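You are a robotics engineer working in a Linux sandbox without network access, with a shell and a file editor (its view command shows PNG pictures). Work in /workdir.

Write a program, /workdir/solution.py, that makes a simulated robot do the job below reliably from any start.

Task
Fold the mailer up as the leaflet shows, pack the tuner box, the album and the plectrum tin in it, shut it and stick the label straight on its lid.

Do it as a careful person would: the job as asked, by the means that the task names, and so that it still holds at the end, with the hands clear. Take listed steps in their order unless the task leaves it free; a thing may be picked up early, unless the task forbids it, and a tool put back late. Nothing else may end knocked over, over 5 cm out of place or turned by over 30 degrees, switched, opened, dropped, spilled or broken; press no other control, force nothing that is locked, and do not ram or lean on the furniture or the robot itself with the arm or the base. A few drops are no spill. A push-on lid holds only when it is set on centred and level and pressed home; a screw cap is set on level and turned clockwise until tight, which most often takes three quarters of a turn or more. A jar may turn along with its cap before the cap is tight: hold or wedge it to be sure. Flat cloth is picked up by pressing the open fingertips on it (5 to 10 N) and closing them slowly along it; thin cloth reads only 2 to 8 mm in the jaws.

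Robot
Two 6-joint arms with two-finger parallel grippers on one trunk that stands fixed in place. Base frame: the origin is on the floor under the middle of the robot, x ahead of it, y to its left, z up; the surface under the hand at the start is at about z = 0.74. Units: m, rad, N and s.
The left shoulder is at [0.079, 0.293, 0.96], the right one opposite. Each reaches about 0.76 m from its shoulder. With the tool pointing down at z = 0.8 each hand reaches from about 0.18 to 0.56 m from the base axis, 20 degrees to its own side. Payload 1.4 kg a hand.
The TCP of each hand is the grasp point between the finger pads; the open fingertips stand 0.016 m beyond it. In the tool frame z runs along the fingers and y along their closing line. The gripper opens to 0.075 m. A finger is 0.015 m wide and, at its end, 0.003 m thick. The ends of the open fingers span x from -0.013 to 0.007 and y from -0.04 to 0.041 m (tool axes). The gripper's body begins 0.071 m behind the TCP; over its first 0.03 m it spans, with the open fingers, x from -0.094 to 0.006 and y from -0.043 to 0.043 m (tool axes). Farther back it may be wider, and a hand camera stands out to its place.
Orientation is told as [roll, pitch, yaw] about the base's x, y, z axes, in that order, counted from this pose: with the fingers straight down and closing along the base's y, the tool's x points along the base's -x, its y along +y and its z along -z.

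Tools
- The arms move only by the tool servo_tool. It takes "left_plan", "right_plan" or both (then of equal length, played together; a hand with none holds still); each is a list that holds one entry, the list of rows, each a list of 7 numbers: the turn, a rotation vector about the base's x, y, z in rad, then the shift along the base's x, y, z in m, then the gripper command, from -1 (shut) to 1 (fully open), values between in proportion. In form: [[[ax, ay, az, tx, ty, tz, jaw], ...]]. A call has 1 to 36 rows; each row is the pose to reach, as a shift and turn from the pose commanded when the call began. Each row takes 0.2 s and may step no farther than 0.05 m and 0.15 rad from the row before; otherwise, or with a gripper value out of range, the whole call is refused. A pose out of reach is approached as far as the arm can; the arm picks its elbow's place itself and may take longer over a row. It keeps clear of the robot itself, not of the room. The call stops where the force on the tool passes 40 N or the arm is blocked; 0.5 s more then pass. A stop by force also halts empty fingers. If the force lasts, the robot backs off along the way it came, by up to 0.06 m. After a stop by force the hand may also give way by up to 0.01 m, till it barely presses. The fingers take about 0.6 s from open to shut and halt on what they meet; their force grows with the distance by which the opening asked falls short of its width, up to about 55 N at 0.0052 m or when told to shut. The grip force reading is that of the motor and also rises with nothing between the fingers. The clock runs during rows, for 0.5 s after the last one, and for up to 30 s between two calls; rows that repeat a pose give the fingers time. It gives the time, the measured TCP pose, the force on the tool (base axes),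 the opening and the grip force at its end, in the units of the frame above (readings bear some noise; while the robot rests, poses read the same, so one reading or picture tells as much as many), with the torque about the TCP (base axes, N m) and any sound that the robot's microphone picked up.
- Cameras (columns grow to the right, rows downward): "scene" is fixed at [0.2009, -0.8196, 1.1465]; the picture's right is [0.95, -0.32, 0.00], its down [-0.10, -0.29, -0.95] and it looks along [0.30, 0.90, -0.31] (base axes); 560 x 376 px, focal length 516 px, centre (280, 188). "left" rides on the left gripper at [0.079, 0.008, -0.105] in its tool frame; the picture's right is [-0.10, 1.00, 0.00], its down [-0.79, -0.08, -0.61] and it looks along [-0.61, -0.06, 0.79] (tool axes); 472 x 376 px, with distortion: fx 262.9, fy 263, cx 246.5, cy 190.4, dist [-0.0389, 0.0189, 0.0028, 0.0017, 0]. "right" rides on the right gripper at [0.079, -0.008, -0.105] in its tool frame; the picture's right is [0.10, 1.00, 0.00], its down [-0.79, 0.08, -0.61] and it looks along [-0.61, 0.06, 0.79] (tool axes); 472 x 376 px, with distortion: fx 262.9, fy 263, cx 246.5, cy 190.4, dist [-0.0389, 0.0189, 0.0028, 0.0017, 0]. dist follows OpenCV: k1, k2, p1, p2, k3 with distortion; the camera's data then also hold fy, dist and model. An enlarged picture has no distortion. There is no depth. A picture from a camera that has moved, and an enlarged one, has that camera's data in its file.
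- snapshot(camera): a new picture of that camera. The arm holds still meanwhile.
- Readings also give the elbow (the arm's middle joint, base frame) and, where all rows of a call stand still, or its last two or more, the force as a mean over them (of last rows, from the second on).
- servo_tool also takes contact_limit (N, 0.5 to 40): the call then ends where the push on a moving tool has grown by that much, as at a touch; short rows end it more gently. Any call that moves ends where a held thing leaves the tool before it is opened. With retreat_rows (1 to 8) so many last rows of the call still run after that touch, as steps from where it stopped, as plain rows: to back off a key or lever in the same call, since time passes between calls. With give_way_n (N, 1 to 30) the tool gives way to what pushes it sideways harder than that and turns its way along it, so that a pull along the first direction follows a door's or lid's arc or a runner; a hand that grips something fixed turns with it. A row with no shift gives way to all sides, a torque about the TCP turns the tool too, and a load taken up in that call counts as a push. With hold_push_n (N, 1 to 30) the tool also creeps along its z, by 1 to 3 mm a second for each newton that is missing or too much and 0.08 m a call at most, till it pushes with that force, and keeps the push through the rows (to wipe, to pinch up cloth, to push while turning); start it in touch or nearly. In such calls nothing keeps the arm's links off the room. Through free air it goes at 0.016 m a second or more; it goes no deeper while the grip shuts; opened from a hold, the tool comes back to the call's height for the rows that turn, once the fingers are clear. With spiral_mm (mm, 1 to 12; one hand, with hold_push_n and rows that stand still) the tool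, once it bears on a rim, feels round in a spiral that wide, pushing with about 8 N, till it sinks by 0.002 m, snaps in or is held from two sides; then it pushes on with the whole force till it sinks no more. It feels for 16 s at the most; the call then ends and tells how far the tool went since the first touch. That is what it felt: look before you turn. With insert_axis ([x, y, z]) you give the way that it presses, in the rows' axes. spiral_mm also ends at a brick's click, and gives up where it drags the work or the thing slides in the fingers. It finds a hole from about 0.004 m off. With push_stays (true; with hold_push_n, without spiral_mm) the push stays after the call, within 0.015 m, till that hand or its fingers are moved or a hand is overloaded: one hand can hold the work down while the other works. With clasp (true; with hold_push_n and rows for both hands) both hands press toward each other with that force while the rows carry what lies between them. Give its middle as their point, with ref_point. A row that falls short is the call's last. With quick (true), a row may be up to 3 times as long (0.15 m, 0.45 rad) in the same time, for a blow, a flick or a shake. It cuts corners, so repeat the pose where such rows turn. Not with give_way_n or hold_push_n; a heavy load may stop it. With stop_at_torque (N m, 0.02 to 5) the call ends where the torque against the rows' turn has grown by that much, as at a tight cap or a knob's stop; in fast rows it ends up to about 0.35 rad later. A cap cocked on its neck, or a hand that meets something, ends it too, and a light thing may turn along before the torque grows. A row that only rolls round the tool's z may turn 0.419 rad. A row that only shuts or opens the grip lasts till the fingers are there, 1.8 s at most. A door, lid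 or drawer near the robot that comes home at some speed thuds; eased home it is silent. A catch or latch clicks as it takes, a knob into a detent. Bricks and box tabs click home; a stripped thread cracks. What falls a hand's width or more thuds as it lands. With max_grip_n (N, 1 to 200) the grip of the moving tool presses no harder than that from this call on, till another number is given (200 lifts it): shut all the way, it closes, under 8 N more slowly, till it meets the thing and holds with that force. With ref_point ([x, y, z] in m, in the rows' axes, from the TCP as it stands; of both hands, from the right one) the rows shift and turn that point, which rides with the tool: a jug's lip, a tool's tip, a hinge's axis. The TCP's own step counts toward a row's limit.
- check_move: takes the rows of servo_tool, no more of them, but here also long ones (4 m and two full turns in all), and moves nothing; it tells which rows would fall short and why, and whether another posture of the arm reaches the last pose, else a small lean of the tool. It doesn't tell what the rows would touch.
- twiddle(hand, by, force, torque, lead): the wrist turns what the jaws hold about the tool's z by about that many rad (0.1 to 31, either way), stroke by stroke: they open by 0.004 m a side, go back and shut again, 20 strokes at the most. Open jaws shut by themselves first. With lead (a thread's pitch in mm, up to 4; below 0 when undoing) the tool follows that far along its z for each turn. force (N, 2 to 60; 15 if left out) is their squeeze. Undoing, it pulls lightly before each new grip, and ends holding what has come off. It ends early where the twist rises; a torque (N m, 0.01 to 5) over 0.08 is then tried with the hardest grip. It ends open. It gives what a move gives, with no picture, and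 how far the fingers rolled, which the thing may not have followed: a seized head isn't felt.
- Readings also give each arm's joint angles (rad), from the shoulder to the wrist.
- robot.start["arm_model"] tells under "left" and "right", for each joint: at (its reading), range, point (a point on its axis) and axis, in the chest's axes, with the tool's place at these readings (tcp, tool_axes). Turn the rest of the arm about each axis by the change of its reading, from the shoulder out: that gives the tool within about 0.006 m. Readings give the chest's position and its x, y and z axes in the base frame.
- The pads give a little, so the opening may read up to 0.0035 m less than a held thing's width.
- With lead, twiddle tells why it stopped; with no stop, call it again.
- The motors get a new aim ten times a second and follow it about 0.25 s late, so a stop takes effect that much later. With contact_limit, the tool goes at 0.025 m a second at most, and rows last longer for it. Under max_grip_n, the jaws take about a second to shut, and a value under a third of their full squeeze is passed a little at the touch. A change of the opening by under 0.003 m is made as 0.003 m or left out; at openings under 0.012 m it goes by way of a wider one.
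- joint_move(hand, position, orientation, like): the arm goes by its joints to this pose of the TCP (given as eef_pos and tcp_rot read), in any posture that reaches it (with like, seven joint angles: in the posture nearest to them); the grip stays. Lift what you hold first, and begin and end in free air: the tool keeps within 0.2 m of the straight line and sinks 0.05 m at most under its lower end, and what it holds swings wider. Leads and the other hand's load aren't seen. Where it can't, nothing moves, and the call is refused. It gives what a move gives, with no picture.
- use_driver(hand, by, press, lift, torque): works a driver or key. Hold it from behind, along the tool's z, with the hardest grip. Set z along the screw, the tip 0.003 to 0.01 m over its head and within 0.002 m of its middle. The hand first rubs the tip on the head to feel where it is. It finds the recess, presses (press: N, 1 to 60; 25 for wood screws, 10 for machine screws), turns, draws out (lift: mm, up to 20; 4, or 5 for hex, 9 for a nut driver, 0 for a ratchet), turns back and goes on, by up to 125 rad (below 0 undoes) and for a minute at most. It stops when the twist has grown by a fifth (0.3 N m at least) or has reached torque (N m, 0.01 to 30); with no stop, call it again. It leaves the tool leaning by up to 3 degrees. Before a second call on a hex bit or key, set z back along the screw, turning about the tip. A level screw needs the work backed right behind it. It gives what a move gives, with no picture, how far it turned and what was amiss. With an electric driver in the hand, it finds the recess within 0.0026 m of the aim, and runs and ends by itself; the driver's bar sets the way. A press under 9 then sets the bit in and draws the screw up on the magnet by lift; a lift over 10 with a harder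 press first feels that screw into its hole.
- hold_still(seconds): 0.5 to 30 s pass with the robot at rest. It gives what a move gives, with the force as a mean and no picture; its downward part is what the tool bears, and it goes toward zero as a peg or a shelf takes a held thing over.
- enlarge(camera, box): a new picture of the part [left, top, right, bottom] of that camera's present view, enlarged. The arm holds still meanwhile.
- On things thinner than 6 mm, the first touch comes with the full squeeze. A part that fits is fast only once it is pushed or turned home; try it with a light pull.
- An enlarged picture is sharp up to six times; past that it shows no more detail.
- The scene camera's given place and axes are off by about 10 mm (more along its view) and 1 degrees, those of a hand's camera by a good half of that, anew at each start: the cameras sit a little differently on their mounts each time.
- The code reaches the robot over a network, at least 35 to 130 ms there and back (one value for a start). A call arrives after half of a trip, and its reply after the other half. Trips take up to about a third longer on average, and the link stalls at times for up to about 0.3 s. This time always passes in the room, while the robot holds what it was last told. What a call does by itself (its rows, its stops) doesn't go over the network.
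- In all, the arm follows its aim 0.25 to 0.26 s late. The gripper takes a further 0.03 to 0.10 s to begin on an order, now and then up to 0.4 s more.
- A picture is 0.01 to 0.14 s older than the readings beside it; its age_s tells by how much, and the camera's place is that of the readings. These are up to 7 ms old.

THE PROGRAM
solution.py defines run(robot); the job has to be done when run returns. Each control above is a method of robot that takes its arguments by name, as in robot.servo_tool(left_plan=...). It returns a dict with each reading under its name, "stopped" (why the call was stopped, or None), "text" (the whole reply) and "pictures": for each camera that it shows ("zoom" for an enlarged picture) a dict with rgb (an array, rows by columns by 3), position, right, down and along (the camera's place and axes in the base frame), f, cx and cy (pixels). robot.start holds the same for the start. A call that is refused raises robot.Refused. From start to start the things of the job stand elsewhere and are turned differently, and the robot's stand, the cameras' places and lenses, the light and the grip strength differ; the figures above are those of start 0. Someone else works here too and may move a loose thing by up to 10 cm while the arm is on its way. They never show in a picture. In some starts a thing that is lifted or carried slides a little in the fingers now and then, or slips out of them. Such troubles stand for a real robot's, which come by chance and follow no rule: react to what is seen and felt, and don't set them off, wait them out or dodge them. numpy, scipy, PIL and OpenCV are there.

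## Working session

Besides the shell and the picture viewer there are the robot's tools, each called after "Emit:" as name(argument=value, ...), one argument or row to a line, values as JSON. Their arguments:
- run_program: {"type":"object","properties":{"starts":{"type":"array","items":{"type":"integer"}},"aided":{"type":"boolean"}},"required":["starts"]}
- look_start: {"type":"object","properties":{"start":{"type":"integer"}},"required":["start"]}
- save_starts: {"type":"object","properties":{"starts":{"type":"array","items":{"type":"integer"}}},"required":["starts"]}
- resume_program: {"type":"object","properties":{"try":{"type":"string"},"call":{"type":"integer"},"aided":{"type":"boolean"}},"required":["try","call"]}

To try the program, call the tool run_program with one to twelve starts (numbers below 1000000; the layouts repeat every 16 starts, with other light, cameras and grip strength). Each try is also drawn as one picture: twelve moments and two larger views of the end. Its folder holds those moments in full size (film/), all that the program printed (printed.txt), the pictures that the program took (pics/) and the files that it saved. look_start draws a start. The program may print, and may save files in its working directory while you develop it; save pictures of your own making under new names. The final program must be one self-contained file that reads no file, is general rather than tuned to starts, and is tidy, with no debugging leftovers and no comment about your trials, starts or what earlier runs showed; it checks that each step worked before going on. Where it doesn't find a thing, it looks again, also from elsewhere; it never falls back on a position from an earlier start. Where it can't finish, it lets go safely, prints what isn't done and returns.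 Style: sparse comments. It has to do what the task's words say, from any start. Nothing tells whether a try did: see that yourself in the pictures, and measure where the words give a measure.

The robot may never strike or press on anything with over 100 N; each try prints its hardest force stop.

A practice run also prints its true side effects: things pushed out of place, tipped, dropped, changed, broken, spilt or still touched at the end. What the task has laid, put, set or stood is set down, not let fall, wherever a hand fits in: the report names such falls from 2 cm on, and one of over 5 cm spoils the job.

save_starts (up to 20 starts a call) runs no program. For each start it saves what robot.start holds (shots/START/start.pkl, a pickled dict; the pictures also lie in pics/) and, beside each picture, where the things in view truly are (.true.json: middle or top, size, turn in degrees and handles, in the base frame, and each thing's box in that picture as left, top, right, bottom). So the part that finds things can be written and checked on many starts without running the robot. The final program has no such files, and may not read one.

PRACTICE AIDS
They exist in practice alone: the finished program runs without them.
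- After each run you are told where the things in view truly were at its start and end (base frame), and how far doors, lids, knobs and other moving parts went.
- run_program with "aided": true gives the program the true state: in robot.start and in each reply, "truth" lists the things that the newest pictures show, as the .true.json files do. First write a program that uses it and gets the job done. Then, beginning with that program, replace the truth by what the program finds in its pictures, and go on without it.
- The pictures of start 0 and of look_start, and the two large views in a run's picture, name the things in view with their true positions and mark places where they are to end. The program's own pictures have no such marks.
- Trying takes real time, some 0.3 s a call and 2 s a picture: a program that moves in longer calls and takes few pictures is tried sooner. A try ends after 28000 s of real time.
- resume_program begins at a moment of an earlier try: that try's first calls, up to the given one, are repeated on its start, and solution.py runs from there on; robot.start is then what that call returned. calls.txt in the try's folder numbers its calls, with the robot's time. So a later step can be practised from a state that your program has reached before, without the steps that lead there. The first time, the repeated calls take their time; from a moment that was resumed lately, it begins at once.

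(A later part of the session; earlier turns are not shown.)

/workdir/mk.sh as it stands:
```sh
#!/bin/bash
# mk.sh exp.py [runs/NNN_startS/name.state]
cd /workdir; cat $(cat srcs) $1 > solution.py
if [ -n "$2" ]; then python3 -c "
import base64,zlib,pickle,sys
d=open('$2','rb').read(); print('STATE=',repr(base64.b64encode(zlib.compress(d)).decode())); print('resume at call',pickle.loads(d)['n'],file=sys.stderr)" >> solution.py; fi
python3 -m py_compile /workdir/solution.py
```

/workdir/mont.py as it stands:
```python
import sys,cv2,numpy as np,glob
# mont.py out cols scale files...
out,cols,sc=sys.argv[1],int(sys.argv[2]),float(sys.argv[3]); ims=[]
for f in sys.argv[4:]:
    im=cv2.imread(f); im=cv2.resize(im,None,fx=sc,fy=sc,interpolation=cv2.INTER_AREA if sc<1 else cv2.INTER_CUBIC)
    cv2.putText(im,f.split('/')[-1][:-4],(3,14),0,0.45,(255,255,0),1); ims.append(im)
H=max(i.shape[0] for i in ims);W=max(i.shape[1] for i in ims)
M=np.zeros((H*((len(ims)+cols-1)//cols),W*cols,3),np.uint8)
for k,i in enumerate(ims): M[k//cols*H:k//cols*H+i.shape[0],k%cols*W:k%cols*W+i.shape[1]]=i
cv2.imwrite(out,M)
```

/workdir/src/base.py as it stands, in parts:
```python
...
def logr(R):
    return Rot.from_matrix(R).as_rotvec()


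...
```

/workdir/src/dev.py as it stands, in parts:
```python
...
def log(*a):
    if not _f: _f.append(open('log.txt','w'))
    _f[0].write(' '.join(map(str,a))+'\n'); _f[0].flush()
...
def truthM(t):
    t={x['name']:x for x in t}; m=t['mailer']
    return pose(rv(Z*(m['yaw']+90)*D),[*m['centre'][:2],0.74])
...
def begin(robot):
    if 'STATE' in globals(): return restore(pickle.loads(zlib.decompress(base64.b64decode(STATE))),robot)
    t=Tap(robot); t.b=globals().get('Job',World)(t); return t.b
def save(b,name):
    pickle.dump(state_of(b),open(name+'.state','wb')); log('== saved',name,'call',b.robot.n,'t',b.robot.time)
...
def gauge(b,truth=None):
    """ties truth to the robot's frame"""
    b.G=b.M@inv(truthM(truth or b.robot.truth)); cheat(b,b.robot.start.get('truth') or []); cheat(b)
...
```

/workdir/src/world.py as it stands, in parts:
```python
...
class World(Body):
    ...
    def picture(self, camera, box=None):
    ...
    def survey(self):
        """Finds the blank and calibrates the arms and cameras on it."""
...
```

View /workdir/pics/m.png

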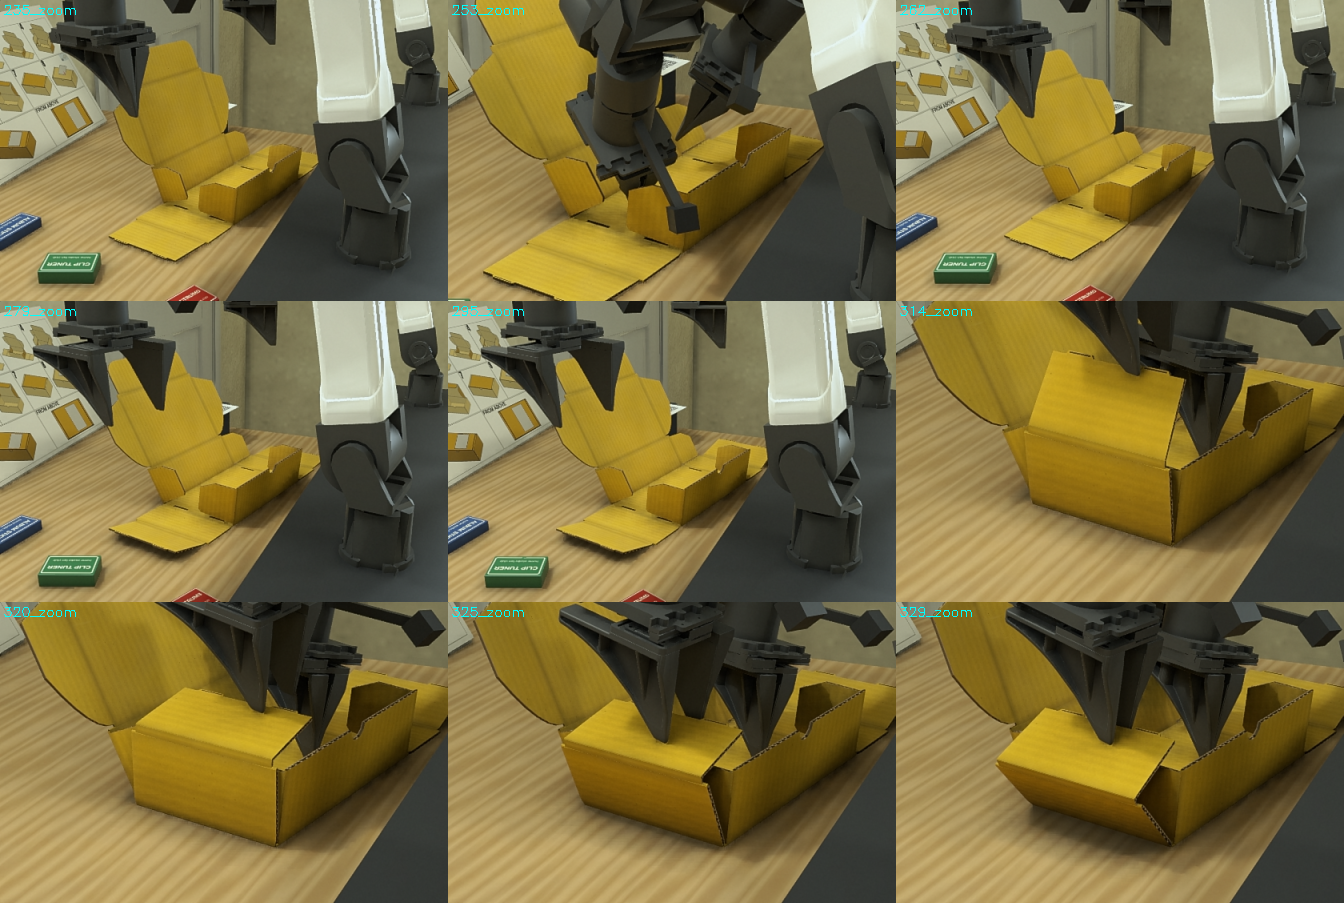

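```bash
cd /workdir && python3 - <<'E'
import re
for l in open('runs/043_start3/trace.txt'):
    n=int(l.split()[0])
    if n<262:
        d=eval(l[l.index('{'):].replace('np.float64',''))
        print(n,l.split()[1],re.search(r'at (\[.*?\])',l).group(1),{k:d.get(k) for k in('back','bear_l','lid','wing_l')})
E
python3 mont.py pics/m.png 3 0.8 $(ls runs/043_start3/pics/*.png | grep -v /000_ | head -60 | tail -60 | grep -E "/2[12][0-9]_|/23[0-9]_" | head -6); ls runs/043_start3/pics | tr '\n' ' '
```

```text
169 l [-51.7 291.8 207. ] {'back': None, 'bear_l': None, 'lid': None, 'wing_l': 7.0}
170 l [ 91.8 169.6  50.5] {'back': 80.0, 'bear_l': -1.0, 'lid': 1.3, 'wing_l': 7.0}
171 l [ 99.3 164.9  54.2] {'back': 80.0, 'bear_l': -1.0, 'lid': 1.3, 'wing_l': 7.0}
172 l [ 92.5 166.3  50.4] {'back': 80.0, 'bear_l': -1.0, 'lid': 1.3, 'wing_l': 7.0}
174 r [ 10.8 -77.1  43.2] {'back': 80.0, 'bear_l': -1.0, 'lid': None, 'wing_l': 7.0}
175 r [ 16.7 -62.2   7.4] {'back': 80.0, 'bear_l': -1.0, 'lid': None, 'wing_l': 7.0}
176 r [ 21.9 -58.1  10.4] {'back': 80.0, 'bear_l': -1.0, 'lid': None, 'wing_l': 7.0}
177 r [ 19.  -60.4   9.9] {'back': 80.0, 'bear_l': -1.0, 'lid': None, 'wing_l': 7.0}
178 r [ 19.3 -62.   11.1] {'back': 80.0, 'bear_l': -1.0, 'lid': None, 'wing_l': 7.0}
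179 r [ 17.7 -62.7   4.6] {'back': 80.0, 'bear_l': -1.0, 'lid': None, 'wing_l': 7.0}
180 r [ 15.9 -61.4   5.9] {'back': 80.0, 'bear_l': -1.0, 'lid': None, 'wing_l': 7.0}
181 l [ 90.4 148.9  29.3] {'back': 80.0, 'bear_l': -1.0, 'lid': None, 'wing_l': 7.0}
181 r [ 15.9 -61.4   5.9] {'back': 80.0, 'bear_l': -1.0, 'lid': None, 'wing_l': 7.0}
182 l [ 70.7 147.   25.4] {'back': 81.4, 'bear_l': 10.6, 'lid': None, 'wing_l': 7.0}
182 r [ 16.3 -61.2   6.1] {'back': 81.4, 'bear_l': 10.6, 'lid': None, 'wing_l': 7.0}
183 l [ 24.2 105.9  38. ] {'back': 79.2, 'bear_l': 95.1, 'lid': None, 'wing_l': 7.0}
183 r [ 15.4 -61.5   6.2] {'back': 79.2, 'bear_l': 95.1, 'lid': None, 'wing_l': 7.0}
184 l [50.  74.3 36.9] {'back': 67.8, 'bear_l': 143.5, 'lid': None, 'wing_l': 7.0}
184 r [ 15.1 -60.6   6.1] {'back': 67.8, 'bear_l': 143.5, 'lid': None, 'wing_l': 7.0}
187 l [ 30.5 109.3  37.7] {'back': 67.8, 'bear_l': 92.6, 'lid': None, 'wing_l': None}
187 r [ 16.  -61.5   6.1] {'back': 67.8, 'bear_l': 92.6, 'lid': None, 'wing_l': None}
188 l [  8.9 133.3  92.1] {'back': 67.8, 'bear_l': 82.1, 'lid': None, 'wing_l': 7.0}
189 r [ 17.  -62.2   5.5] {'back': 67.8, 'bear_l': 82.0, 'lid': None, 'wing_l': None}
190 r [ 17.5 -66.8  51.8] {'back': 67.8, 'bear_l': 82.0, 'lid': None, 'wing_l': 6.9}
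191 r [  69.6 -233.7  206.3] {'back': 67.8, 'bear_l': 82.0, 'lid': 0.8, 'wing_l': 6.9}
192 l [-47.8 290.8 207. ] {'back': None, 'bear_l': None, 'lid': None, 'wing_l': 6.9}
194 r [  84.4 -168.8   46.7] {'back': 67.8, 'bear_l': None, 'lid': 0.8, 'wing_l': None}
195 r [  98.6 -165.3   53.4] {'back': 67.8, 'bear_l': None, 'lid': 0.8, 'wing_l': None}
196 r [  96.4 -165.    53.2] {'back': 67.8, 'bear_l': None, 'lid': 0.8, 'wing_l': None}
198 l [ 8.2 72.8 43.5] {'back': 67.8, 'bear_l': 82.0, 'lid': None, 'wing_l': None}
199 l [17.6 62.3  7.8] {'back': 67.8, 'bear_l': 82.0, 'lid': None, 'wing_l': None}
200 l [22.3 59.  11.3] {'back': 67.8, 'bear_l': 82.0, 'lid': None, 'wing_l': None}
201 l [18.1 60.4  9.1] {'back': 67.8, 'bear_l': 82.0, 'lid': None, 'wing_l': None}
202 l [15.1 61.7  8.6] {'back': 67.8, 'bear_l': 82.0, 'lid': None, 'wing_l': None}
203 l [21.4 56.6  3.9] {'back': 67.9, 'bear_l': 81.9, 'lid': None, 'wing_l': None}
204 l [22.5 52.2  6.9] {'back': 67.9, 'bear_l': 81.9, 'lid': None, 'wing_l': None}
205 r [ 104.7 -152.1   33.1] {'back': 43.5, 'bear_l': 81.9, 'lid': None, 'wing_l': None}
205 l [22.9 52.9  6.7] {'back': 43.5, 'bear_l': 81.9, 'lid': None, 'wing_l': None}
206 r [  59.9 -148.7   26.2] {'back': 57.9, 'bear_l': 81.9, 'lid': None, 'wing_l': None}
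206 l [23.4 53.6  6.7] {'back': 57.9, 'bear_l': 81.9, 'lid': None, 'wing_l': None}
207 r [ 32.9 -96.   49.4] {'back': 57.9, 'bear_l': 81.9, 'lid': None, 'wing_l': None}
207 l [21.4 53.1  5.9] {'back': 57.9, 'bear_l': 81.9, 'lid': None, 'wing_l': None}
208 r [ 53.1 -62.6  41.3] {'back': 57.9, 'bear_l': 81.9, 'lid': None, 'wing_l': None}
208 l [21.4 53.9  5.8] {'back': 57.9, 'bear_l': 81.9, 'lid': None, 'wing_l': None}
211 r [  29.7 -108.8   35.7] {'back': 57.9, 'bear_l': 81.9, 'lid': None, 'wing_l': None}
211 l [21.9 52.6  6.5] {'back': 57.9, 'bear_l': 81.9, 'lid': None, 'wing_l': None}
212 r [  13.  -122.3   99.5] {'back': 57.9, 'bear_l': 81.9, 'lid': None, 'wing_l': None}
213 l [22.  56.   4.1] {'back': 57.9, 'bear_l': 81.9, 'lid': None, 'wing_l': None}
214 l [16.9 66.4 51.9] {'back': 57.9, 'bear_l': 81.9, 'lid': None, 'wing_l': None}
215 l [-48.9 292.7 206.7] {'back': 57.9, 'bear_l': None, 'lid': None, 'wing_l': None}
216 r [  69.3 -232.6  205.3] {'back': 58.1, 'bear_l': None, 'lid': None, 'wing_l': None}
218 l [ -6.  207.4  28.3] {'back': 57.9, 'bear_l': 81.9, 'lid': None, 'wing_l': 6.8}
219 l [ -3.2 206.6  27.1] {'back': 57.9, 'bear_l': 81.9, 'lid': None, 'wing_l': 6.8}
220 l [  3.4 206.3  30.6] {'back': 57.9, 'bear_l': 81.9, 'lid': None, 'wing_l': 6.8}
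222 l [ -2.8 206.3  10.4] {'back': 57.9, 'bear_l': 81.9, 'lid': None, 'wing_l': 6.8}
223 l [ -2.7 204.9  10.8] {'back': 57.9, 'bear_l': 81.9, 'lid': None, 'wing_l': 6.8}
224 l [ -9.6 204.2  11.4] {'back': 57.9, 'bear_l': 81.9, 'lid': None, 'wing_l': 6.8}
225 l [ -6.4 204.9  12. ] {'back': 57.9, 'bear_l': 81.9, 'lid': None, 'wing_l': 6.8}
226 l [ -8.  204.6  -0.8] {'back': 57.9, 'bear_l': 81.9, 'lid': None, 'wing_l': 6.8}
227 l [ -6.4 204.5  -2.5] {'back': 58.0, 'bear_l': 81.9, 'lid': None, 'wing_l': 6.8}
228 l [ -6.4 203.5  -2.4] {'back': 58.2, 'bear_l': 81.8, 'lid': None, 'wing_l': 6.8}
229 l [ -6.  196.   17.7] {'back': 59.3, 'bear_l': 105.5, 'lid': None, 'wing_l': 6.8}
230 l [ -8.3 202.4  21.8] {'back': 59.6, 'bear_l': 112.9, 'lid': None, 'wing_l': 6.8}
231 l [  1.9 198.8  58.2] {'back': 59.9, 'bear_l': 83.1, 'lid': None, 'wing_l': 6.8}
232 l [-51.  296.4 209.4] {'back': 59.7, 'bear_l': None, 'lid': None, 'wing_l': None}
234 r [  -5.3 -209.9   28.1] {'back': 59.9, 'bear_l': None, 'lid': None, 'wing_l': None}
235 r [  -0.8 -206.6   27.1] {'back': 59.9, 'bear_l': None, 'lid': None, 'wing_l': None}
236 r [   0.5 -206.1   31.8] {'back': 59.9, 'bear_l': None, 'lid': None, 'wing_l': None}
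238 r [  -5.2 -207.6    8.7] {'back': 59.9, 'bear_l': None, 'lid': None, 'wing_l': None}
239 r [  -2.8 -207.7    9. ] {'back': 59.9, 'bear_l': None, 'lid': None, 'wing_l': None}
240 r [  -0.4 -207.    10.6] {'back': 59.9, 'bear_l': None, 'lid': None, 'wing_l': None}
241 r [  -1.9 -207.5    0.4] {'back': 59.9, 'bear_l': None, 'lid': None, 'wing_l': None}
242 r [   0.2 -207.     1.1] {'back': 59.9, 'bear_l': None, 'lid': None, 'wing_l': None}
243 r [  -0.1 -205.1    0.7] {'back': 60.0, 'bear_l': None, 'lid': None, 'wing_l': None}
244 r [   1.8 -198.    23. ] {'back': 60.0, 'bear_l': None, 'lid': None, 'wing_l': None}
245 r [  -1.6 -203.6   28.4] {'back': 60.0, 'bear_l': None, 'lid': None, 'wing_l': None}
246 r [   8.1 -196.8   60.2] {'back': 60.0, 'bear_l': None, 'lid': None, 'wing_l': None}
247 r [  61.5 -231.4  209.9] {'back': 60.1, 'bear_l': None, 'lid': None, 'wing_l': None}
249 l [-16.2 225.5  45.3] {'back': None, 'bear_l': 81.9, 'lid': None, 'wing_l': 6.7}
250 l [ -8.6 224.4  44.7] {'back': None, 'bear_l': 81.9, 'lid': None, 'wing_l': 6.7}
251 l [ -6.4 224.1  46.8] {'back': None, 'bear_l': 81.9, 'lid': None, 'wing_l': 6.7}
253 r [-10.8 -53.7  44.5] {'back': 60.0, 'bear_l': 81.9, 'lid': None, 'wing_l': None}
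254 r [ -2.7 -41.9   7.7] {'back': 60.0, 'bear_l': 81.9, 'lid': None, 'wing_l': None}
255 r [  0.7 -38.6   8.9] {'back': 60.0, 'bear_l': 81.9, 'lid': None, 'wing_l': None}
256 r [  1.8 -38.7  11.4] {'back': 60.0, 'bear_l': 81.9, 'lid': None, 'wing_l': None}
257 r [  1.4 -39.2  11.2] {'back': 60.0, 'bear_l': 81.9, 'lid': None, 'wing_l': None}
258 r [ -2.3 -42.4   2.4] {'back': 60.0, 'bear_l': 81.9, 'lid': None, 'wing_l': None}
259 r [ -3.1 -41.7   4.1] {'back': 60.0, 'bear_l': 81.9, 'lid': None, 'wing_l': None}
260 l [-18.2 223.9   9.6] {'back': 60.0, 'bear_l': 81.9, 'lid': None, 'wing_l': None}
260 r [ -3.1 -41.7   4.1] {'back': 60.0, 'bear_l': 81.9, 'lid': None, 'wing_l': None}
261 l [-17.8 214.9   9.5] {'back': 60.0, 'bear_l': 81.9, 'lid': None, 'wing_l': None}
261 r [ -1.8 -40.2   4.8] {'back': 60.0, 'bear_l': 81.9, 'lid': None, 'wing_l': None}
208_zoom.json 208_zoom.png 213_left.json 213_left.png 226_zoom.json 226_zoom.png 235_zoom.json 235_zoom.png 240_right.json 240_right.png 253_zoom.json 253_zoom.png 262_zoom.json 262_zoom.png 266_left.json 266_left.png 279_zoom.json 279_zoom.png 283_right.json 283_right.png 295_zoom.json 295_zoom.png 299_left.json 299_left.png 314_zoom.json 314_zoom.png 320_zoom.json 320_zoom.png 325_zoom.json 325_zoom.png 329_zoom.json 329_zoom.png 
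```

View /workdir/pics/m.png

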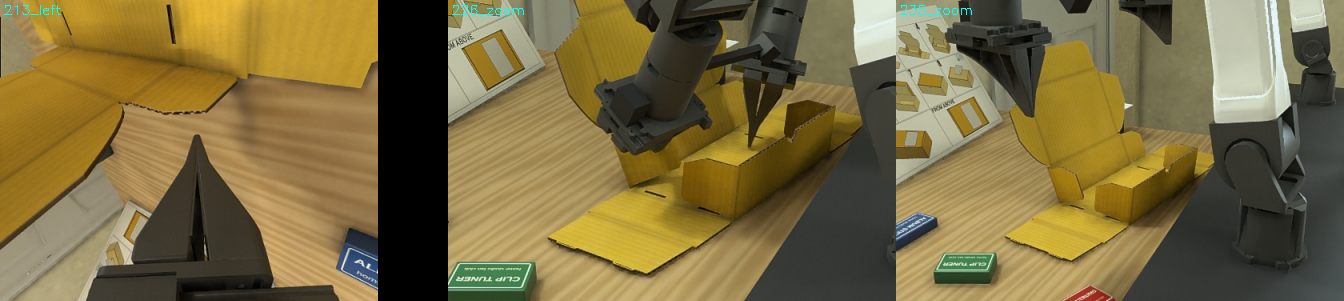

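```bash
cd /workdir
cat > exp/e30.py <<'E'
def run(robot):
    b=begin(robot); b.survey()
    v=b.picture('scene'); T=truthM(b.robot.truth)
    log('M',(b.M[:3,3]*1000).round(1),'true',(T[:3,3]*1000).round(1),'dyaw',round(logr(b.M[:3,:3]@T[:3,:3].T)[2]/D,2),'misfit',round(b.misfit,2),b.shares,round(b.scene_share,2))
    gauge(b); save(b,'survey')
E
./mk.sh exp/e30.py
```

```text
(no output)
```

Emit:
run_program(
  starts=[0,1,7,9,11,13],
  aided=true,
)

```text
start 0: the program ran to its end; ended at 51 s after 32 calls; force stops 0; side effects: none; picture: runs/044_start0/film.png
truly, at the start (base frame, m): mailer middle [0.388, -0.068, 0.741], turned -99.0 degrees; tuner box middle [0.375, 0.299, 0.749], turned -35.0 degrees; mailer inside top [0.392, -0.069, 0.743], turned -99.0 degrees; album middle [0.529, 0.209, 0.748], turned -82.0 degrees; plectrum tin middle [0.264, 0.238, 0.748], turned -91.0 degrees; label middle [0.512, -0.298, 0.815], turned -105.0 degrees; mailer front wall middle [0.292, -0.053, 0.741], turned to 0.0 degrees (shut 90.0, open 0.0); mailer left inner wall middle [0.421, 0.139, 0.742], turned to 0.0 degrees (shut 90.0, open 0.0); mailer left wall top middle [0.416, 0.105, 0.742], turned to 0.0 degrees (shut 90.0, open 0.0); mailer right front ear middle [0.272, -0.186, 0.741], turned to 0.0 degrees (shut 90.0, open 0.0); mailer left front ear middle [0.314, 0.08, 0.742], turned to 0.0 degrees (shut 90.0, open 0.0); mailer left outer wall middle [0.41, 0.07, 0.741], turned to 0.0 degrees (shut 90.0, open 0.0); mailer right outer wall middle [0.366, -0.206, 0.742], turned to 0.0 degrees (shut 90.0, open 0.0); mailer right wall top middle [0.361, -0.241, 0.742], turned to 0.0 degrees (shut 90.0, open 0.0); mailer right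 inner wall middle [0.356, -0.275, 0.742], turned to 0.0 degrees (shut 90.0, open 0.0); mailer back wall middle [0.485, -0.083, 0.741], turned to 0.0 degrees (shut 90.0, open 0.0)
truly, at the end (base frame, m): mailer middle [0.388, -0.068, 0.741], turned -99.0 degrees; tuner box middle [0.375, 0.299, 0.749], turned -35.0 degrees; mailer inside top [0.392, -0.069, 0.743], turned -99.0 degrees; album middle [0.529, 0.209, 0.748], turned -82.0 degrees; plectrum tin middle [0.264, 0.238, 0.748], turned -91.0 degrees; label middle [0.512, -0.298, 0.815], turned -105.0 degrees; mailer right inner wall middle [0.356, -0.275, 0.742], turned to 0.0 degrees (shut 90.0, open 0.0); mailer right wall top middle [0.361, -0.241, 0.742], turned to 0.0 degrees (shut 90.0, open 0.0); mailer right outer wall middle [0.366, -0.206, 0.742], turned to 0.0 degrees (shut 90.0, open 0.0); mailer right front ear middle [0.272, -0.186, 0.741], turned to 0.0 degrees (shut 90.0, open 0.0); mailer right back ear middle [0.463, -0.216, 0.741], turned to 0.0 degrees (shut 90.0, open 0.0); mailer left inner wall middle [0.421, 0.139, 0.742], turned to 0.0 degrees (shut 90.0, open 0.0); label feeder middle [0.537, -0.305, 0.777], turned -105.0 degrees; mailer left wall top middle [0.416, 0.105, 0.742], turned to 0.0 degrees (shut 90.0, open 0.0); mailer left front ear middle [0.314, 0.08, 0.742], turned to 0.0 degrees (shut 90.0, open 0.0); mailer left outer wall middle [0.41, 0.07, 0.741], turned to 0.0 degrees (shut 90.0, open 0.0)
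truly, parts that move: mailer front wall turns from 90 (shut) to 0 (open) degrees: 0 at the start, 0 to 0 on the way, 0 at the end; mailer left inner wall turns from 90 (shut) to 0 (open) degrees: 0 at the start, 0 to 0 on the way, 0 at the end; mailer left wall top turns from 90 (shut) to 0 (open) degrees: 0 at the start, 0 to 0 on the way, 0 at the end; mailer right front ear turns from 90 (shut) to 0 (open) degrees: 0 at the start, 0 to 0 on the way, 0 at the end; mailer left front ear turns from 90 (shut) to 0 (open) degrees: 0 at the start, 0 to 0 on the way, 0 at the end; mailer left outer wall turns from 90 (shut) to 0 (open) degrees: 0 at the start, 0 to 0 on the way, 0 at the end; mailer right outer wall turns from 90 (shut) to 0 (open) degrees: 0 at the start, 0 to 0 on the way, 0 at the end; mailer right wall top turns from 90 (shut) to 0 (open) degrees: 0 at the start, 0 to 0 on the way, 0 at the end

start 1: the program ran to its end; ended at 49 s after 32 calls; force stops 0; side effects: none; picture: runs/044_start1/film.png
truly, at the start (base frame, m): mailer middle [0.339, -0.125, 0.741], turned -73.0 degrees; tuner box middle [0.286, 0.179, 0.749], turned -4.0 degrees; mailer inside top [0.343, -0.124, 0.743], turned -73.0 degrees; album middle [0.552, 0.269, 0.748], turned 117.0 degrees; plectrum tin middle [0.441, 0.218, 0.748], turned -142.0 degrees; label middle [0.551, -0.38, 0.815], turned -62.0 degrees; mailer right outer wall middle [0.379, -0.259, 0.741], turned to 0.0 degrees (shut 90.0, open 0.0); mailer front wall middle [0.246, -0.153, 0.741], turned to 0.0 degrees (shut 90.0, open 0.0); mailer right front ear middle [0.285, -0.282, 0.741], turned to -0.0 degrees (shut 90.0, open 0.0); mailer right wall top middle [0.389, -0.293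, 0.741], turned to 0.0 degrees (shut 90.0, open 0.0); mailer left inner wall middle [0.28, 0.076, 0.741], turned to 0.0 degrees (shut 90.0, open 0.0); mailer back wall middle [0.433, -0.097, 0.741], turned to -0.0 degrees (shut 90.0, open 0.0); mailer right back ear middle [0.47, -0.227, 0.741], turned to 0.0 degrees (shut 90.0, open 0.0); mailer right inner wall middle [0.399, -0.325, 0.741], turned to 0.0 degrees (shut 90.0, open 0.0); mailer left back ear middle [0.394, 0.032, 0.741], turned to 0.0 degrees (shut 90.0, open 0.0); mailer left wall top middle [0.29, 0.043, 0.741], turned to 0.0 degrees (shut 90.0, open 0.0)
truly, at the end (base frame, m): mailer middle [0.339, -0.125, 0.741], turned -73.0 degrees; tuner box middle [0.286, 0.179, 0.749], turned -4.0 degrees; mailer inside top [0.343, -0.124, 0.743], turned -73.0 degrees; album middle [0.552, 0.269, 0.748], turned 117.0 degrees; plectrum tin middle [0.441, 0.218, 0.748], turned -142.0 degrees; label middle [0.551, -0.38, 0.815], turned -62.0 degrees; mailer right outer wall middle [0.379, -0.259, 0.741], turned to 0.0 degrees (shut 90.0, open 0.0); mailer right front ear middle [0.285, -0.282, 0.741], turned to -0.0 degrees (shut 90.0, open 0.0); mailer right wall top middle [0.389, -0.293, 0.741], turned to 0.0 degrees (shut 90.0, open 0.0); mailer right inner wall middle [0.399, -0.325, 0.741], turned to 0.0 degrees (shut 90.0, open 0.0); mailer right back ear middle [0.47, -0.227, 0.741], turned to 0.0 degrees (shut 90.0, open 0.0); mailer front wall middle [0.246, -0.153, 0.741], turned to 0.0 degrees (shut 90.0, open 0.0); mailer back wall middle [0.433, -0.097, 0.741], turned to -0.0 degrees (shut 90.0, open 0.0); mailer left inner wall middle [0.28, 0.076, 0.741], turned to 0.0 degrees (shut 90.0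, open 0.0); mailer left wall top middle [0.29, 0.043, 0.741], turned to 0.0 degrees (shut 90.0, open 0.0); label feeder middle [0.574, -0.368, 0.777], turned -62.0 degrees
truly, parts that move: mailer right outer wall turns from 90 (shut) to 0 (open) degrees: 0 at the start, 0 to 0 on the way, 0 at the end; mailer front wall turns from 90 (shut) to 0 (open) degrees: 0 at the start, 0 to 0 on the way, 0 at the end; mailer right front ear turns from 90 (shut) to 0 (open) degrees: -0 at the start, -0 to -0 on the way, -0 at the end; mailer right wall top turns from 90 (shut) to 0 (open) degrees: 0 at the start, 0 to 0 on the way, 0 at the end; mailer left inner wall turns from 90 (shut) to 0 (open) degrees: 0 at the start, 0 to 0 on the way, 0 at the end; mailer back wall turns from 90 (shut) to 0 (open) degrees: -0 at the start, -0 to -0 on the way, -0 at the end; mailer right back ear turns from 90 (shut) to 0 (open) degrees: 0 at the start, 0 to 0 on the way, 0 at the end; mailer right inner wall turns from 90 (shut) to 0 (open) degrees: 0 at the start, 0 to 0 on the way, 0 at the end

start 7: the program ran to its end; ended at 52 s after 32 calls; force stops 0; side effects: none; picture: runs/044_start7/film.png
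truly, at the start (base frame, m): mailer middle [0.357, -0.152, 0.741], turned -107.0 degrees; tuner box middle [0.413, 0.193, 0.749], turned -82.0 degrees; mailer inside top [0.361, -0.154, 0.743], turned -107.0 degrees; album middle [0.608, 0.075, 0.748], turned 138.0 degrees; plectrum tin middle [0.297, 0.194, 0.748], turned 51.0 degrees; label middle [0.445, -0.439, 0.815], turned -88.0 degrees; mailer right outer wall middle [0.315, -0.286, 0.741], turned to 0.0 degrees (shut 90.0, open 0.0); mailer left front ear middle [0.304, 0.005, 0.741], turned to -0.0 degrees (shut 90.0, open 0.0); mailer back wall middle [0.451, -0.182, 0.741], turned to -0.0 degrees (shut 90.0, open 0.0); mailer right back ear middle [0.409, -0.31, 0.741], turned to 0.0 degrees (shut 90.0, open 0.0); mailer left inner wall middle [0.419, 0.047, 0.741], turned to 0.0 degrees (shut 90.0, open 0.0); mailer right wall top middle [0.305, -0.319, 0.741], turned to 0.0 degrees (shut 90.0, open 0.0); mailer left wall top middle [0.409, 0.014, 0.741], turned to 0.0 degrees (shut 90.0, open 0.0); mailer left outer wall middle [0.398, -0.019, 0.741], turned to 0.0 degrees (shut 90.0, open 0.0); mailer front wall middle [0.263, -0.123, 0.741], turned to 0.0 degrees (shut 90.0, open 0.0); mailer right front ear middle [0.224, -0.253, 0.741], turned to -0.0 degrees (shut 90.0, open 0.0)
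truly, at the end (base frame, m): mailer middle [0.357, -0.152, 0.741], turned -107.0 degrees; tuner box middle [0.413, 0.193, 0.749], turned -82.0 degrees; mailer inside top [0.361, -0.154, 0.743], turned -107.0 degrees; album middle [0.608, 0.075, 0.748], turned 138.0 degrees; plectrum tin middle [0.297, 0.194, 0.748], turned 51.0 degrees; label middle [0.445, -0.439, 0.815], turned -88.0 degrees; mailer right outer wall middle [0.315, -0.286, 0.741], turned to 0.0 degrees (shut 90.0, open 0.0); mailer right wall top middle [0.305, -0.319, 0.741], turned to 0.0 degrees (shut 90.0, open 0.0); mailer right back ear middle [0.409, -0.31, 0.741], turned to 0.0 degrees (shut 90.0, open 0.0); mailer right inner wall middle [0.295, -0.352, 0.741], turned to 0.0 degrees (shut 90.0, open 0.0); mailer right front ear middle [0.224, -0.253, 0.741], turned to -0.0 degrees (shut 90.0, open 0.0); mailer back wall middle [0.451, -0.182, 0.741], turned to -0.0 degrees (shut 90.0, open 0.0); mailer front wall middle [0.263, -0.123, 0.741], turned to 0.0 degrees (shut 90.0, open 0.0); label feeder middle [0.471, -0.438, 0.777], turned -88.0 degrees; mailer right lid wing middle [0.508, -0.326, 0.741], turned to 0.0 degrees (shut 90.0, open 0.0); mailer lid middle [0.543, -0.21, 0.741], turned to -0.0 degrees (shut 90.0, open 0.0)
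truly, parts that move: mailer right outer wall turns from 90 (shut) to 0 (open) degrees: 0 at the start, 0 to 0 on the way, 0 at the end; mailer left front ear turns from 90 (shut) to 0 (open) degrees: -0 at the start, -0 to -0 on the way, -0 at the end; mailer back wall turns from 90 (shut) to 0 (open) degrees: -0 at the start, -0 to -0 on the way, -0 at the end; mailer right back ear turns from 90 (shut) to 0 (open) degrees: 0 at the start, 0 to 0 on the way, 0 at the end; mailer left inner wall turns from 90 (shut) to 0 (open) degrees: 0 at the start, 0 to 0 on the way, 0 at the end; mailer right wall top turns from 90 (shut) to 0 (open) degrees: 0 at the start, 0 to 0 on the way, 0 at the end; mailer left wall top turns from 90 (shut) to 0 (open) degrees: 0 at the start, 0 to 0 on the way, 0 at the end; mailer left outer wall turns from 90 (shut) to 0 (open) degrees: 0 at the start, 0 to 0 on the way, 0 at the end

start 9: the program ran to its end; ended at 50 s after 32 calls; force stops 0; side effects: none; picture: runs/044_start9/film.png
truly, at the start (base frame, m): mailer middle [0.433, 0.034, 0.741], turned -107.0 degrees; tuner box middle [0.352, 0.353, 0.749], turned 142.0 degrees; mailer inside top [0.437, 0.033, 0.743], turned -107.0 degrees; album middle [0.554, 0.33, 0.748], turned -171.0 degrees; plectrum tin middle [0.625, 0.25, 0.748], turned 67.0 degrees; label middle [0.531, -0.246, 0.815], turned -84.0 degrees; mailer right front ear middle [0.302, -0.067, 0.741], turned to -0.0 degrees (shut 90.0, open 0.0); mailer right outer wall middle [0.393, -0.1, 0.742], turned to 0.0 degrees (shut 90.0, open 0.0); mailer right wall top middle [0.382, -0.134, 0.742], turned to 0.0 degrees (shut 90.0, open 0.0); mailer left front ear middle [0.38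, 0.191, 0.741], turned to 0.0 degrees (shut 90.0, open 0.0); mailer front wall middle [0.34, 0.062, 0.741], turned to 0.0 degrees (shut 90.0, open 0.0); mailer right inner wall middle [0.372, -0.166, 0.742], turned to 0.0 degrees (shut 90.0, open 0.0); mailer left outer wall middle [0.474, 0.168, 0.742], turned to 0.0 degrees (shut 90.0, open 0.0); mailer left wall top middle [0.484, 0.201, 0.742], turned to 0.0 degrees (shut 90.0, open 0.0); mailer left inner wall middle [0.494, 0.234, 0.742], turned to 0.0 degrees (shut 90.0, open 0.0); mailer right back ear middle [0.487, -0.123, 0.742], turned to 0.0 degrees (shut 90.0, open 0.0)
truly, at the end (base frame, m): mailer middle [0.433, 0.034, 0.741], turned -107.0 degrees; tuner box middle [0.352, 0.353, 0.749], turned 142.0 degrees; mailer inside top [0.437, 0.033, 0.743], turned -107.0 degrees; album middle [0.554, 0.33, 0.748], turned -171.0 degrees; plectrum tin middle [0.625, 0.25, 0.748], turned 67.0 degrees; label middle [0.531, -0.246, 0.815], turned -84.0 degrees; mailer left front ear middle [0.38, 0.191, 0.741], turned to 0.0 degrees (shut 90.0, open 0.0); mailer right inner wall middle [0.372, -0.166, 0.742], turned to 0.0 degrees (shut 90.0, open 0.0); mailer right wall top middle [0.382, -0.134, 0.742], turned to 0.0 degrees (shut 90.0, open 0.0); mailer left inner wall middle [0.494, 0.234, 0.742], turned to 0.0 degrees (shut 90.0, open 0.0); mailer left wall top middle [0.484, 0.201, 0.742], turned to 0.0 degrees (shut 90.0, open 0.0); mailer left outer wall middle [0.474, 0.168, 0.742], turned to 0.0 degrees (shut 90.0, open 0.0); mailer right outer wall middle [0.393, -0.1, 0.742], turned to 0.0 degrees (shut 90.0, open 0.0); label feeder middle [0.557, -0.244, 0.777], turned -84.0 degrees; mailer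 right front ear middle [0.302, -0.067, 0.741], turned to -0.0 degrees (shut 90.0, open 0.0); mailer front wall middle [0.34, 0.062, 0.741], turned to 0.0 degrees (shut 90.0, open 0.0)
truly, parts that move: mailer right front ear turns from 90 (shut) to 0 (open) degrees: -0 at the start, -0 to -0 on the way, -0 at the end; mailer right outer wall turns from 90 (shut) to 0 (open) degrees: 0 at the start, 0 to 0 on the way, 0 at the end; mailer right wall top turns from 90 (shut) to 0 (open) degrees: 0 at the start, 0 to 0 on the way, 0 at the end; mailer left front ear turns from 90 (shut) to 0 (open) degrees: 0 at the start, 0 to 0 on the way, 0 at the end; mailer front wall turns from 90 (shut) to 0 (open) degrees: 0 at the start, 0 to 0 on the way, 0 at the end; mailer right inner wall turns from 90 (shut) to 0 (open) degrees: 0 at the start, 0 to 0 on the way, 0 at the end; mailer left outer wall turns from 90 (shut) to 0 (open) degrees: 0 at the start, 0 to 0 on the way, 0 at the end; mailer left wall top turns from 90 (shut) to 0 (open) degrees: 0 at the start, 0 to 0 on the way, 0 at the end

start 11: the program ran to its end; ended at 49 s after 30 calls; force stops 0; side effects: none; picture: runs/044_start11/film.png
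truly, at the start (base frame, m): mailer middle [0.451, 0.023, 0.741], turned -124.0 degrees; tuner box middle [0.515, 0.325, 0.749], turned -86.0 degrees; mailer inside top [0.454, 0.021, 0.743], turned -124.0 degrees; album middle [0.69, 0.208, 0.748], turned -127.0 degrees; plectrum tin middle [0.363, 0.254, 0.748], turned 112.0 degrees; label middle [0.523, -0.302, 0.815], turned -99.0 degrees; mailer right wall top middle [0.352, -0.121, 0.741], turned to 0.0 degrees (shut 90.0, open 0.0); mailer right outer wall middle [0.372, -0.092, 0.741], turned to 0.0 degrees (shut 90.0, open 0.0); mailer right inner wall middle [0.333, -0.15, 0.741], turned to 0.0 degrees (shut 90.0, open 0.0); mailer right front ear middle [0.295, -0.034, 0.741], turned to -0.0 degrees (shut 90.0, open 0.0); mailer right back ear middle [0.455, -0.143, 0.741], turned to 0.0 degrees (shut 90.0, open 0.0); mailer left front ear middle [0.447, 0.189, 0.741], turned to -0.0 degrees (shut 90.0, open 0.0); mailer front wall middle [0.37, 0.078, 0.741], turned to 0.0 degrees (shut 90.0, open 0.0); mailer back wall middle [0.532, -0.032, 0.741], turned to -0.0 degrees (shut 90.0, open 0.0); mailer right lid wing middle [0.545, -0.187, 0.741], turned to 0.0 degrees (shut 90.0, open 0.0); mailer left outer wall middle [0.53, 0.139, 0.741], turned to 0.0 degrees (shut 90.0, open 0.0)
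truly, at the end (base frame, m): mailer middle [0.451, 0.023, 0.741], turned -124.0 degrees; tuner box middle [0.515, 0.325, 0.749], turned -86.0 degrees; mailer inside top [0.454, 0.021, 0.743], turned -124.0 degrees; album middle [0.69, 0.208, 0.748], turned -127.0 degrees; plectrum tin middle [0.363, 0.254, 0.748], turned 112.0 degrees; label middle [0.523, -0.302, 0.815], turned -99.0 degrees; mailer right inner wall middle [0.333, -0.15, 0.741], turned to 0.0 degrees (shut 90.0, open 0.0); mailer left front ear middle [0.447, 0.189, 0.741], turned to -0.0 degrees (shut 90.0, open 0.0); mailer right wall top middle [0.352, -0.121, 0.741], turned to 0.0 degrees (shut 90.0, open 0.0); mailer right back ear middle [0.455, -0.143, 0.741], turned to 0.0 degrees (shut 90.0, open 0.0); mailer right outer wall middle [0.372, -0.092, 0.741], turned to 0.0 degrees (shut 90.0, open 0.0); label feeder middle [0.549, -0.306, 0.777], turned -99.0 degrees; mailer front wall middle [0.37, 0.078, 0.741], turned to 0.0 degrees (shut 90.0, open 0.0); mailer right lid wing middle [0.545, -0.187, 0.741], turned to 0.0 degrees (shut 90.0, open 0.0); mailer left outer wall middle [0.53, 0.139, 0.741], turned to 0.0 degrees (shut 90.0, open 0.0); mailer left wall top middle [0.55, 0.167, 0.741], turned to 0.0 degrees (shut 90.0, open 0.0)
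truly, parts that move: mailer right wall top turns from 90 (shut) to 0 (open) degrees: 0 at the start, 0 to 0 on the way, 0 at the end; mailer right outer wall turns from 90 (shut) to 0 (open) degrees: 0 at the start, 0 to 0 on the way, 0 at the end; mailer right inner wall turns from 90 (shut) to 0 (open) degrees: 0 at the start, 0 to 0 on the way, 0 at the end; mailer right front ear turns from 90 (shut) to 0 (open) degrees: -0 at the start, -0 to -0 on the way, -0 at the end; mailer right back ear turns from 90 (shut) to 0 (open) degrees: 0 at the start, 0 to 0 on the way, 0 at the end; mailer left front ear turns from 90 (shut) to 0 (open) degrees: -0 at the start, -0 to -0 on the way, -0 at the end; mailer front wall turns from 90 (shut) to 0 (open) degrees: 0 at the start, 0 to 0 on the way, 0 at the end; mailer back wall turns from 90 (shut) to 0 (open) degrees: -0 at the start, -0 to -0 on the way, -0 at the end

start 13: the program ran to its end; ended at 51 s after 32 calls; force stops 0; side effects: none; picture: runs/044_start13/film.png
truly, at the start (base frame, m): mailer middle [0.337, -0.132, 0.741], turned -63.0 degrees; tuner box middle [0.33, 0.212, 0.749], turned -102.0 degrees; mailer inside top [0.341, -0.13, 0.743], turned -63.0 degrees; album middle [0.486, 0.19, 0.748], turned 24.0 degrees; plectrum tin middle [0.23, 0.155, 0.748], turned 2.0 degrees; label middle [0.48, -0.434, 0.815], turned -84.0 degrees; mailer left back ear middle [0.361, 0.032, 0.741], turned to 0.0 degrees (shut 90.0, open 0.0); mailer left inner wall middle [0.241, 0.054, 0.741], turned to 0.0 degrees (shut 90.0, open 0.0); mailer left wall top middle [0.257, 0.024, 0.741], turned to 0.0 degrees (shut 90.0, open 0.0); mailer left outer wall middle [0.273, -0.007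, 0.741], turned to 0.0 degrees (shut 90.0, open 0.0); mailer left lid wing middle [0.456, 0.065, 0.741], turned to 0.0 degrees (shut 90.0, open 0.0); mailer front wall middle [0.25, -0.177, 0.741], turned to 0.0 degrees (shut 90.0, open 0.0); mailer left front ear middle [0.19, -0.056, 0.741], turned to -0.0 degrees (shut 90.0, open 0.0); mailer back wall middle [0.425, -0.087, 0.741], turned to -0.0 degrees (shut 90.0, open 0.0); mailer right front ear middle [0.313, -0.296, 0.741], turned to -0.0 degrees (shut 90.0, open 0.0); mailer right outer wall middle [0.402, -0.256, 0.741], turned to 0.0 degrees (shut 90.0, open 0.0)
truly, at the end (base frame, m): mailer middle [0.337, -0.132, 0.741], turned -63.0 degrees; tuner box middle [0.33, 0.212, 0.749], turned -102.0 degrees; mailer inside top [0.341, -0.13, 0.743], turned -63.0 degrees; album middle [0.486, 0.19, 0.748], turned 24.0 degrees; plectrum tin middle [0.23, 0.155, 0.748], turned 2.0 degrees; label middle [0.48, -0.434, 0.815], turned -84.0 degrees; mailer right front ear middle [0.313, -0.296, 0.741], turned to -0.0 degrees (shut 90.0, open 0.0); mailer right outer wall middle [0.402, -0.256, 0.741], turned to 0.0 degrees (shut 90.0, open 0.0); mailer right wall top middle [0.418, -0.287, 0.741], turned to 0.0 degrees (shut 90.0, open 0.0); mailer right inner wall middle [0.433, -0.318, 0.741], turned to 0.0 degrees (shut 90.0, open 0.0); mailer front wall middle [0.25, -0.177, 0.741], turned to 0.0 degrees (shut 90.0, open 0.0); mailer right back ear middle [0.485, -0.207, 0.741], turned to 0.0 degrees (shut 90.0, open 0.0); label feeder middle [0.506, -0.432, 0.777], turned -84.0 degrees; mailer back wall middle [0.425, -0.087, 0.741], turned to -0.0 degrees (shut 90.0, open 0.0); mailer left inner wall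 middle [0.241, 0.054, 0.741], turned to 0.0 degrees (shut 90.0, open 0.0); mailer left lid wing middle [0.456, 0.065, 0.741], turned to 0.0 degrees (shut 90.0, open 0.0)
truly, parts that move: mailer left back ear turns from 90 (shut) to 0 (open) degrees: 0 at the start, 0 to 0 on the way, 0 at the end; mailer left inner wall turns from 90 (shut) to 0 (open) degrees: 0 at the start, 0 to 0 on the way, 0 at the end; mailer left wall top turns from 90 (shut) to 0 (open) degrees: 0 at the start, 0 to 0 on the way, 0 at the end; mailer left outer wall turns from 90 (shut) to 0 (open) degrees: 0 at the start, 0 to 0 on the way, 0 at the end; mailer left lid wing turns from 90 (shut) to 0 (open) degrees: 0 at the start, 0 to 0 on the way, 0 at the end; mailer front wall turns from 90 (shut) to 0 (open) degrees: 0 at the start, 0 to 0 on the way, 0 at the end; mailer left front ear turns from 90 (shut) to 0 (open) degrees: -0 at the start, -0 to -0 on the way, -0 at the end; mailer back wall turns from 90 (shut) to 0 (open) degrees: -0 at the start, -0 to -0 on the way, -0 at the end
```

```bash
cd /workdir; for r in runs/044*; do echo $r $(stat -c %y $r/log.txt | cut -c12-19); cat $r/log.txt | cut -c1-200; done; python3 lay.py
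```

```text
runs/044_start0 05:52:15
M [383.9 -70.8 740. ] true [388. -68. 740.] dyaw 0.05 misfit 0.35 12 0.69
== saved survey call 32 t 49.6
runs/044_start1 05:52:12
M [ 341.3 -114.4  739.5] true [ 339. -125.  740.] dyaw 1.61 misfit 0.89 12 0.62
== saved survey call 32 t 47.8
runs/044_start11 05:52:16
M [456.5  20.3 739.8] true [451.  23. 740.] dyaw 0.08 misfit 0.83 11 0.53
== saved survey call 30 t 47.3
runs/044_start13 05:52:42
M [ 329.5 -134.8  740.2] true [ 337. -132.  740.] dyaw -0.29 misfit 0.51 12 0.65
== saved survey call 32 t 50.1
runs/044_start7 05:52:40
M [ 348.8 -164.2  739.6] true [ 357. -152.  740.] dyaw -2.77 misfit 0.67 12 0.63
== saved survey call 32 t 50.4
runs/044_start9 05:52:13
M [433.2  29.9 740. ] true [433.  34. 740.] dyaw -0.59 misfit 0.33 12 0.61
== saved survey call 32 t 49.2
```

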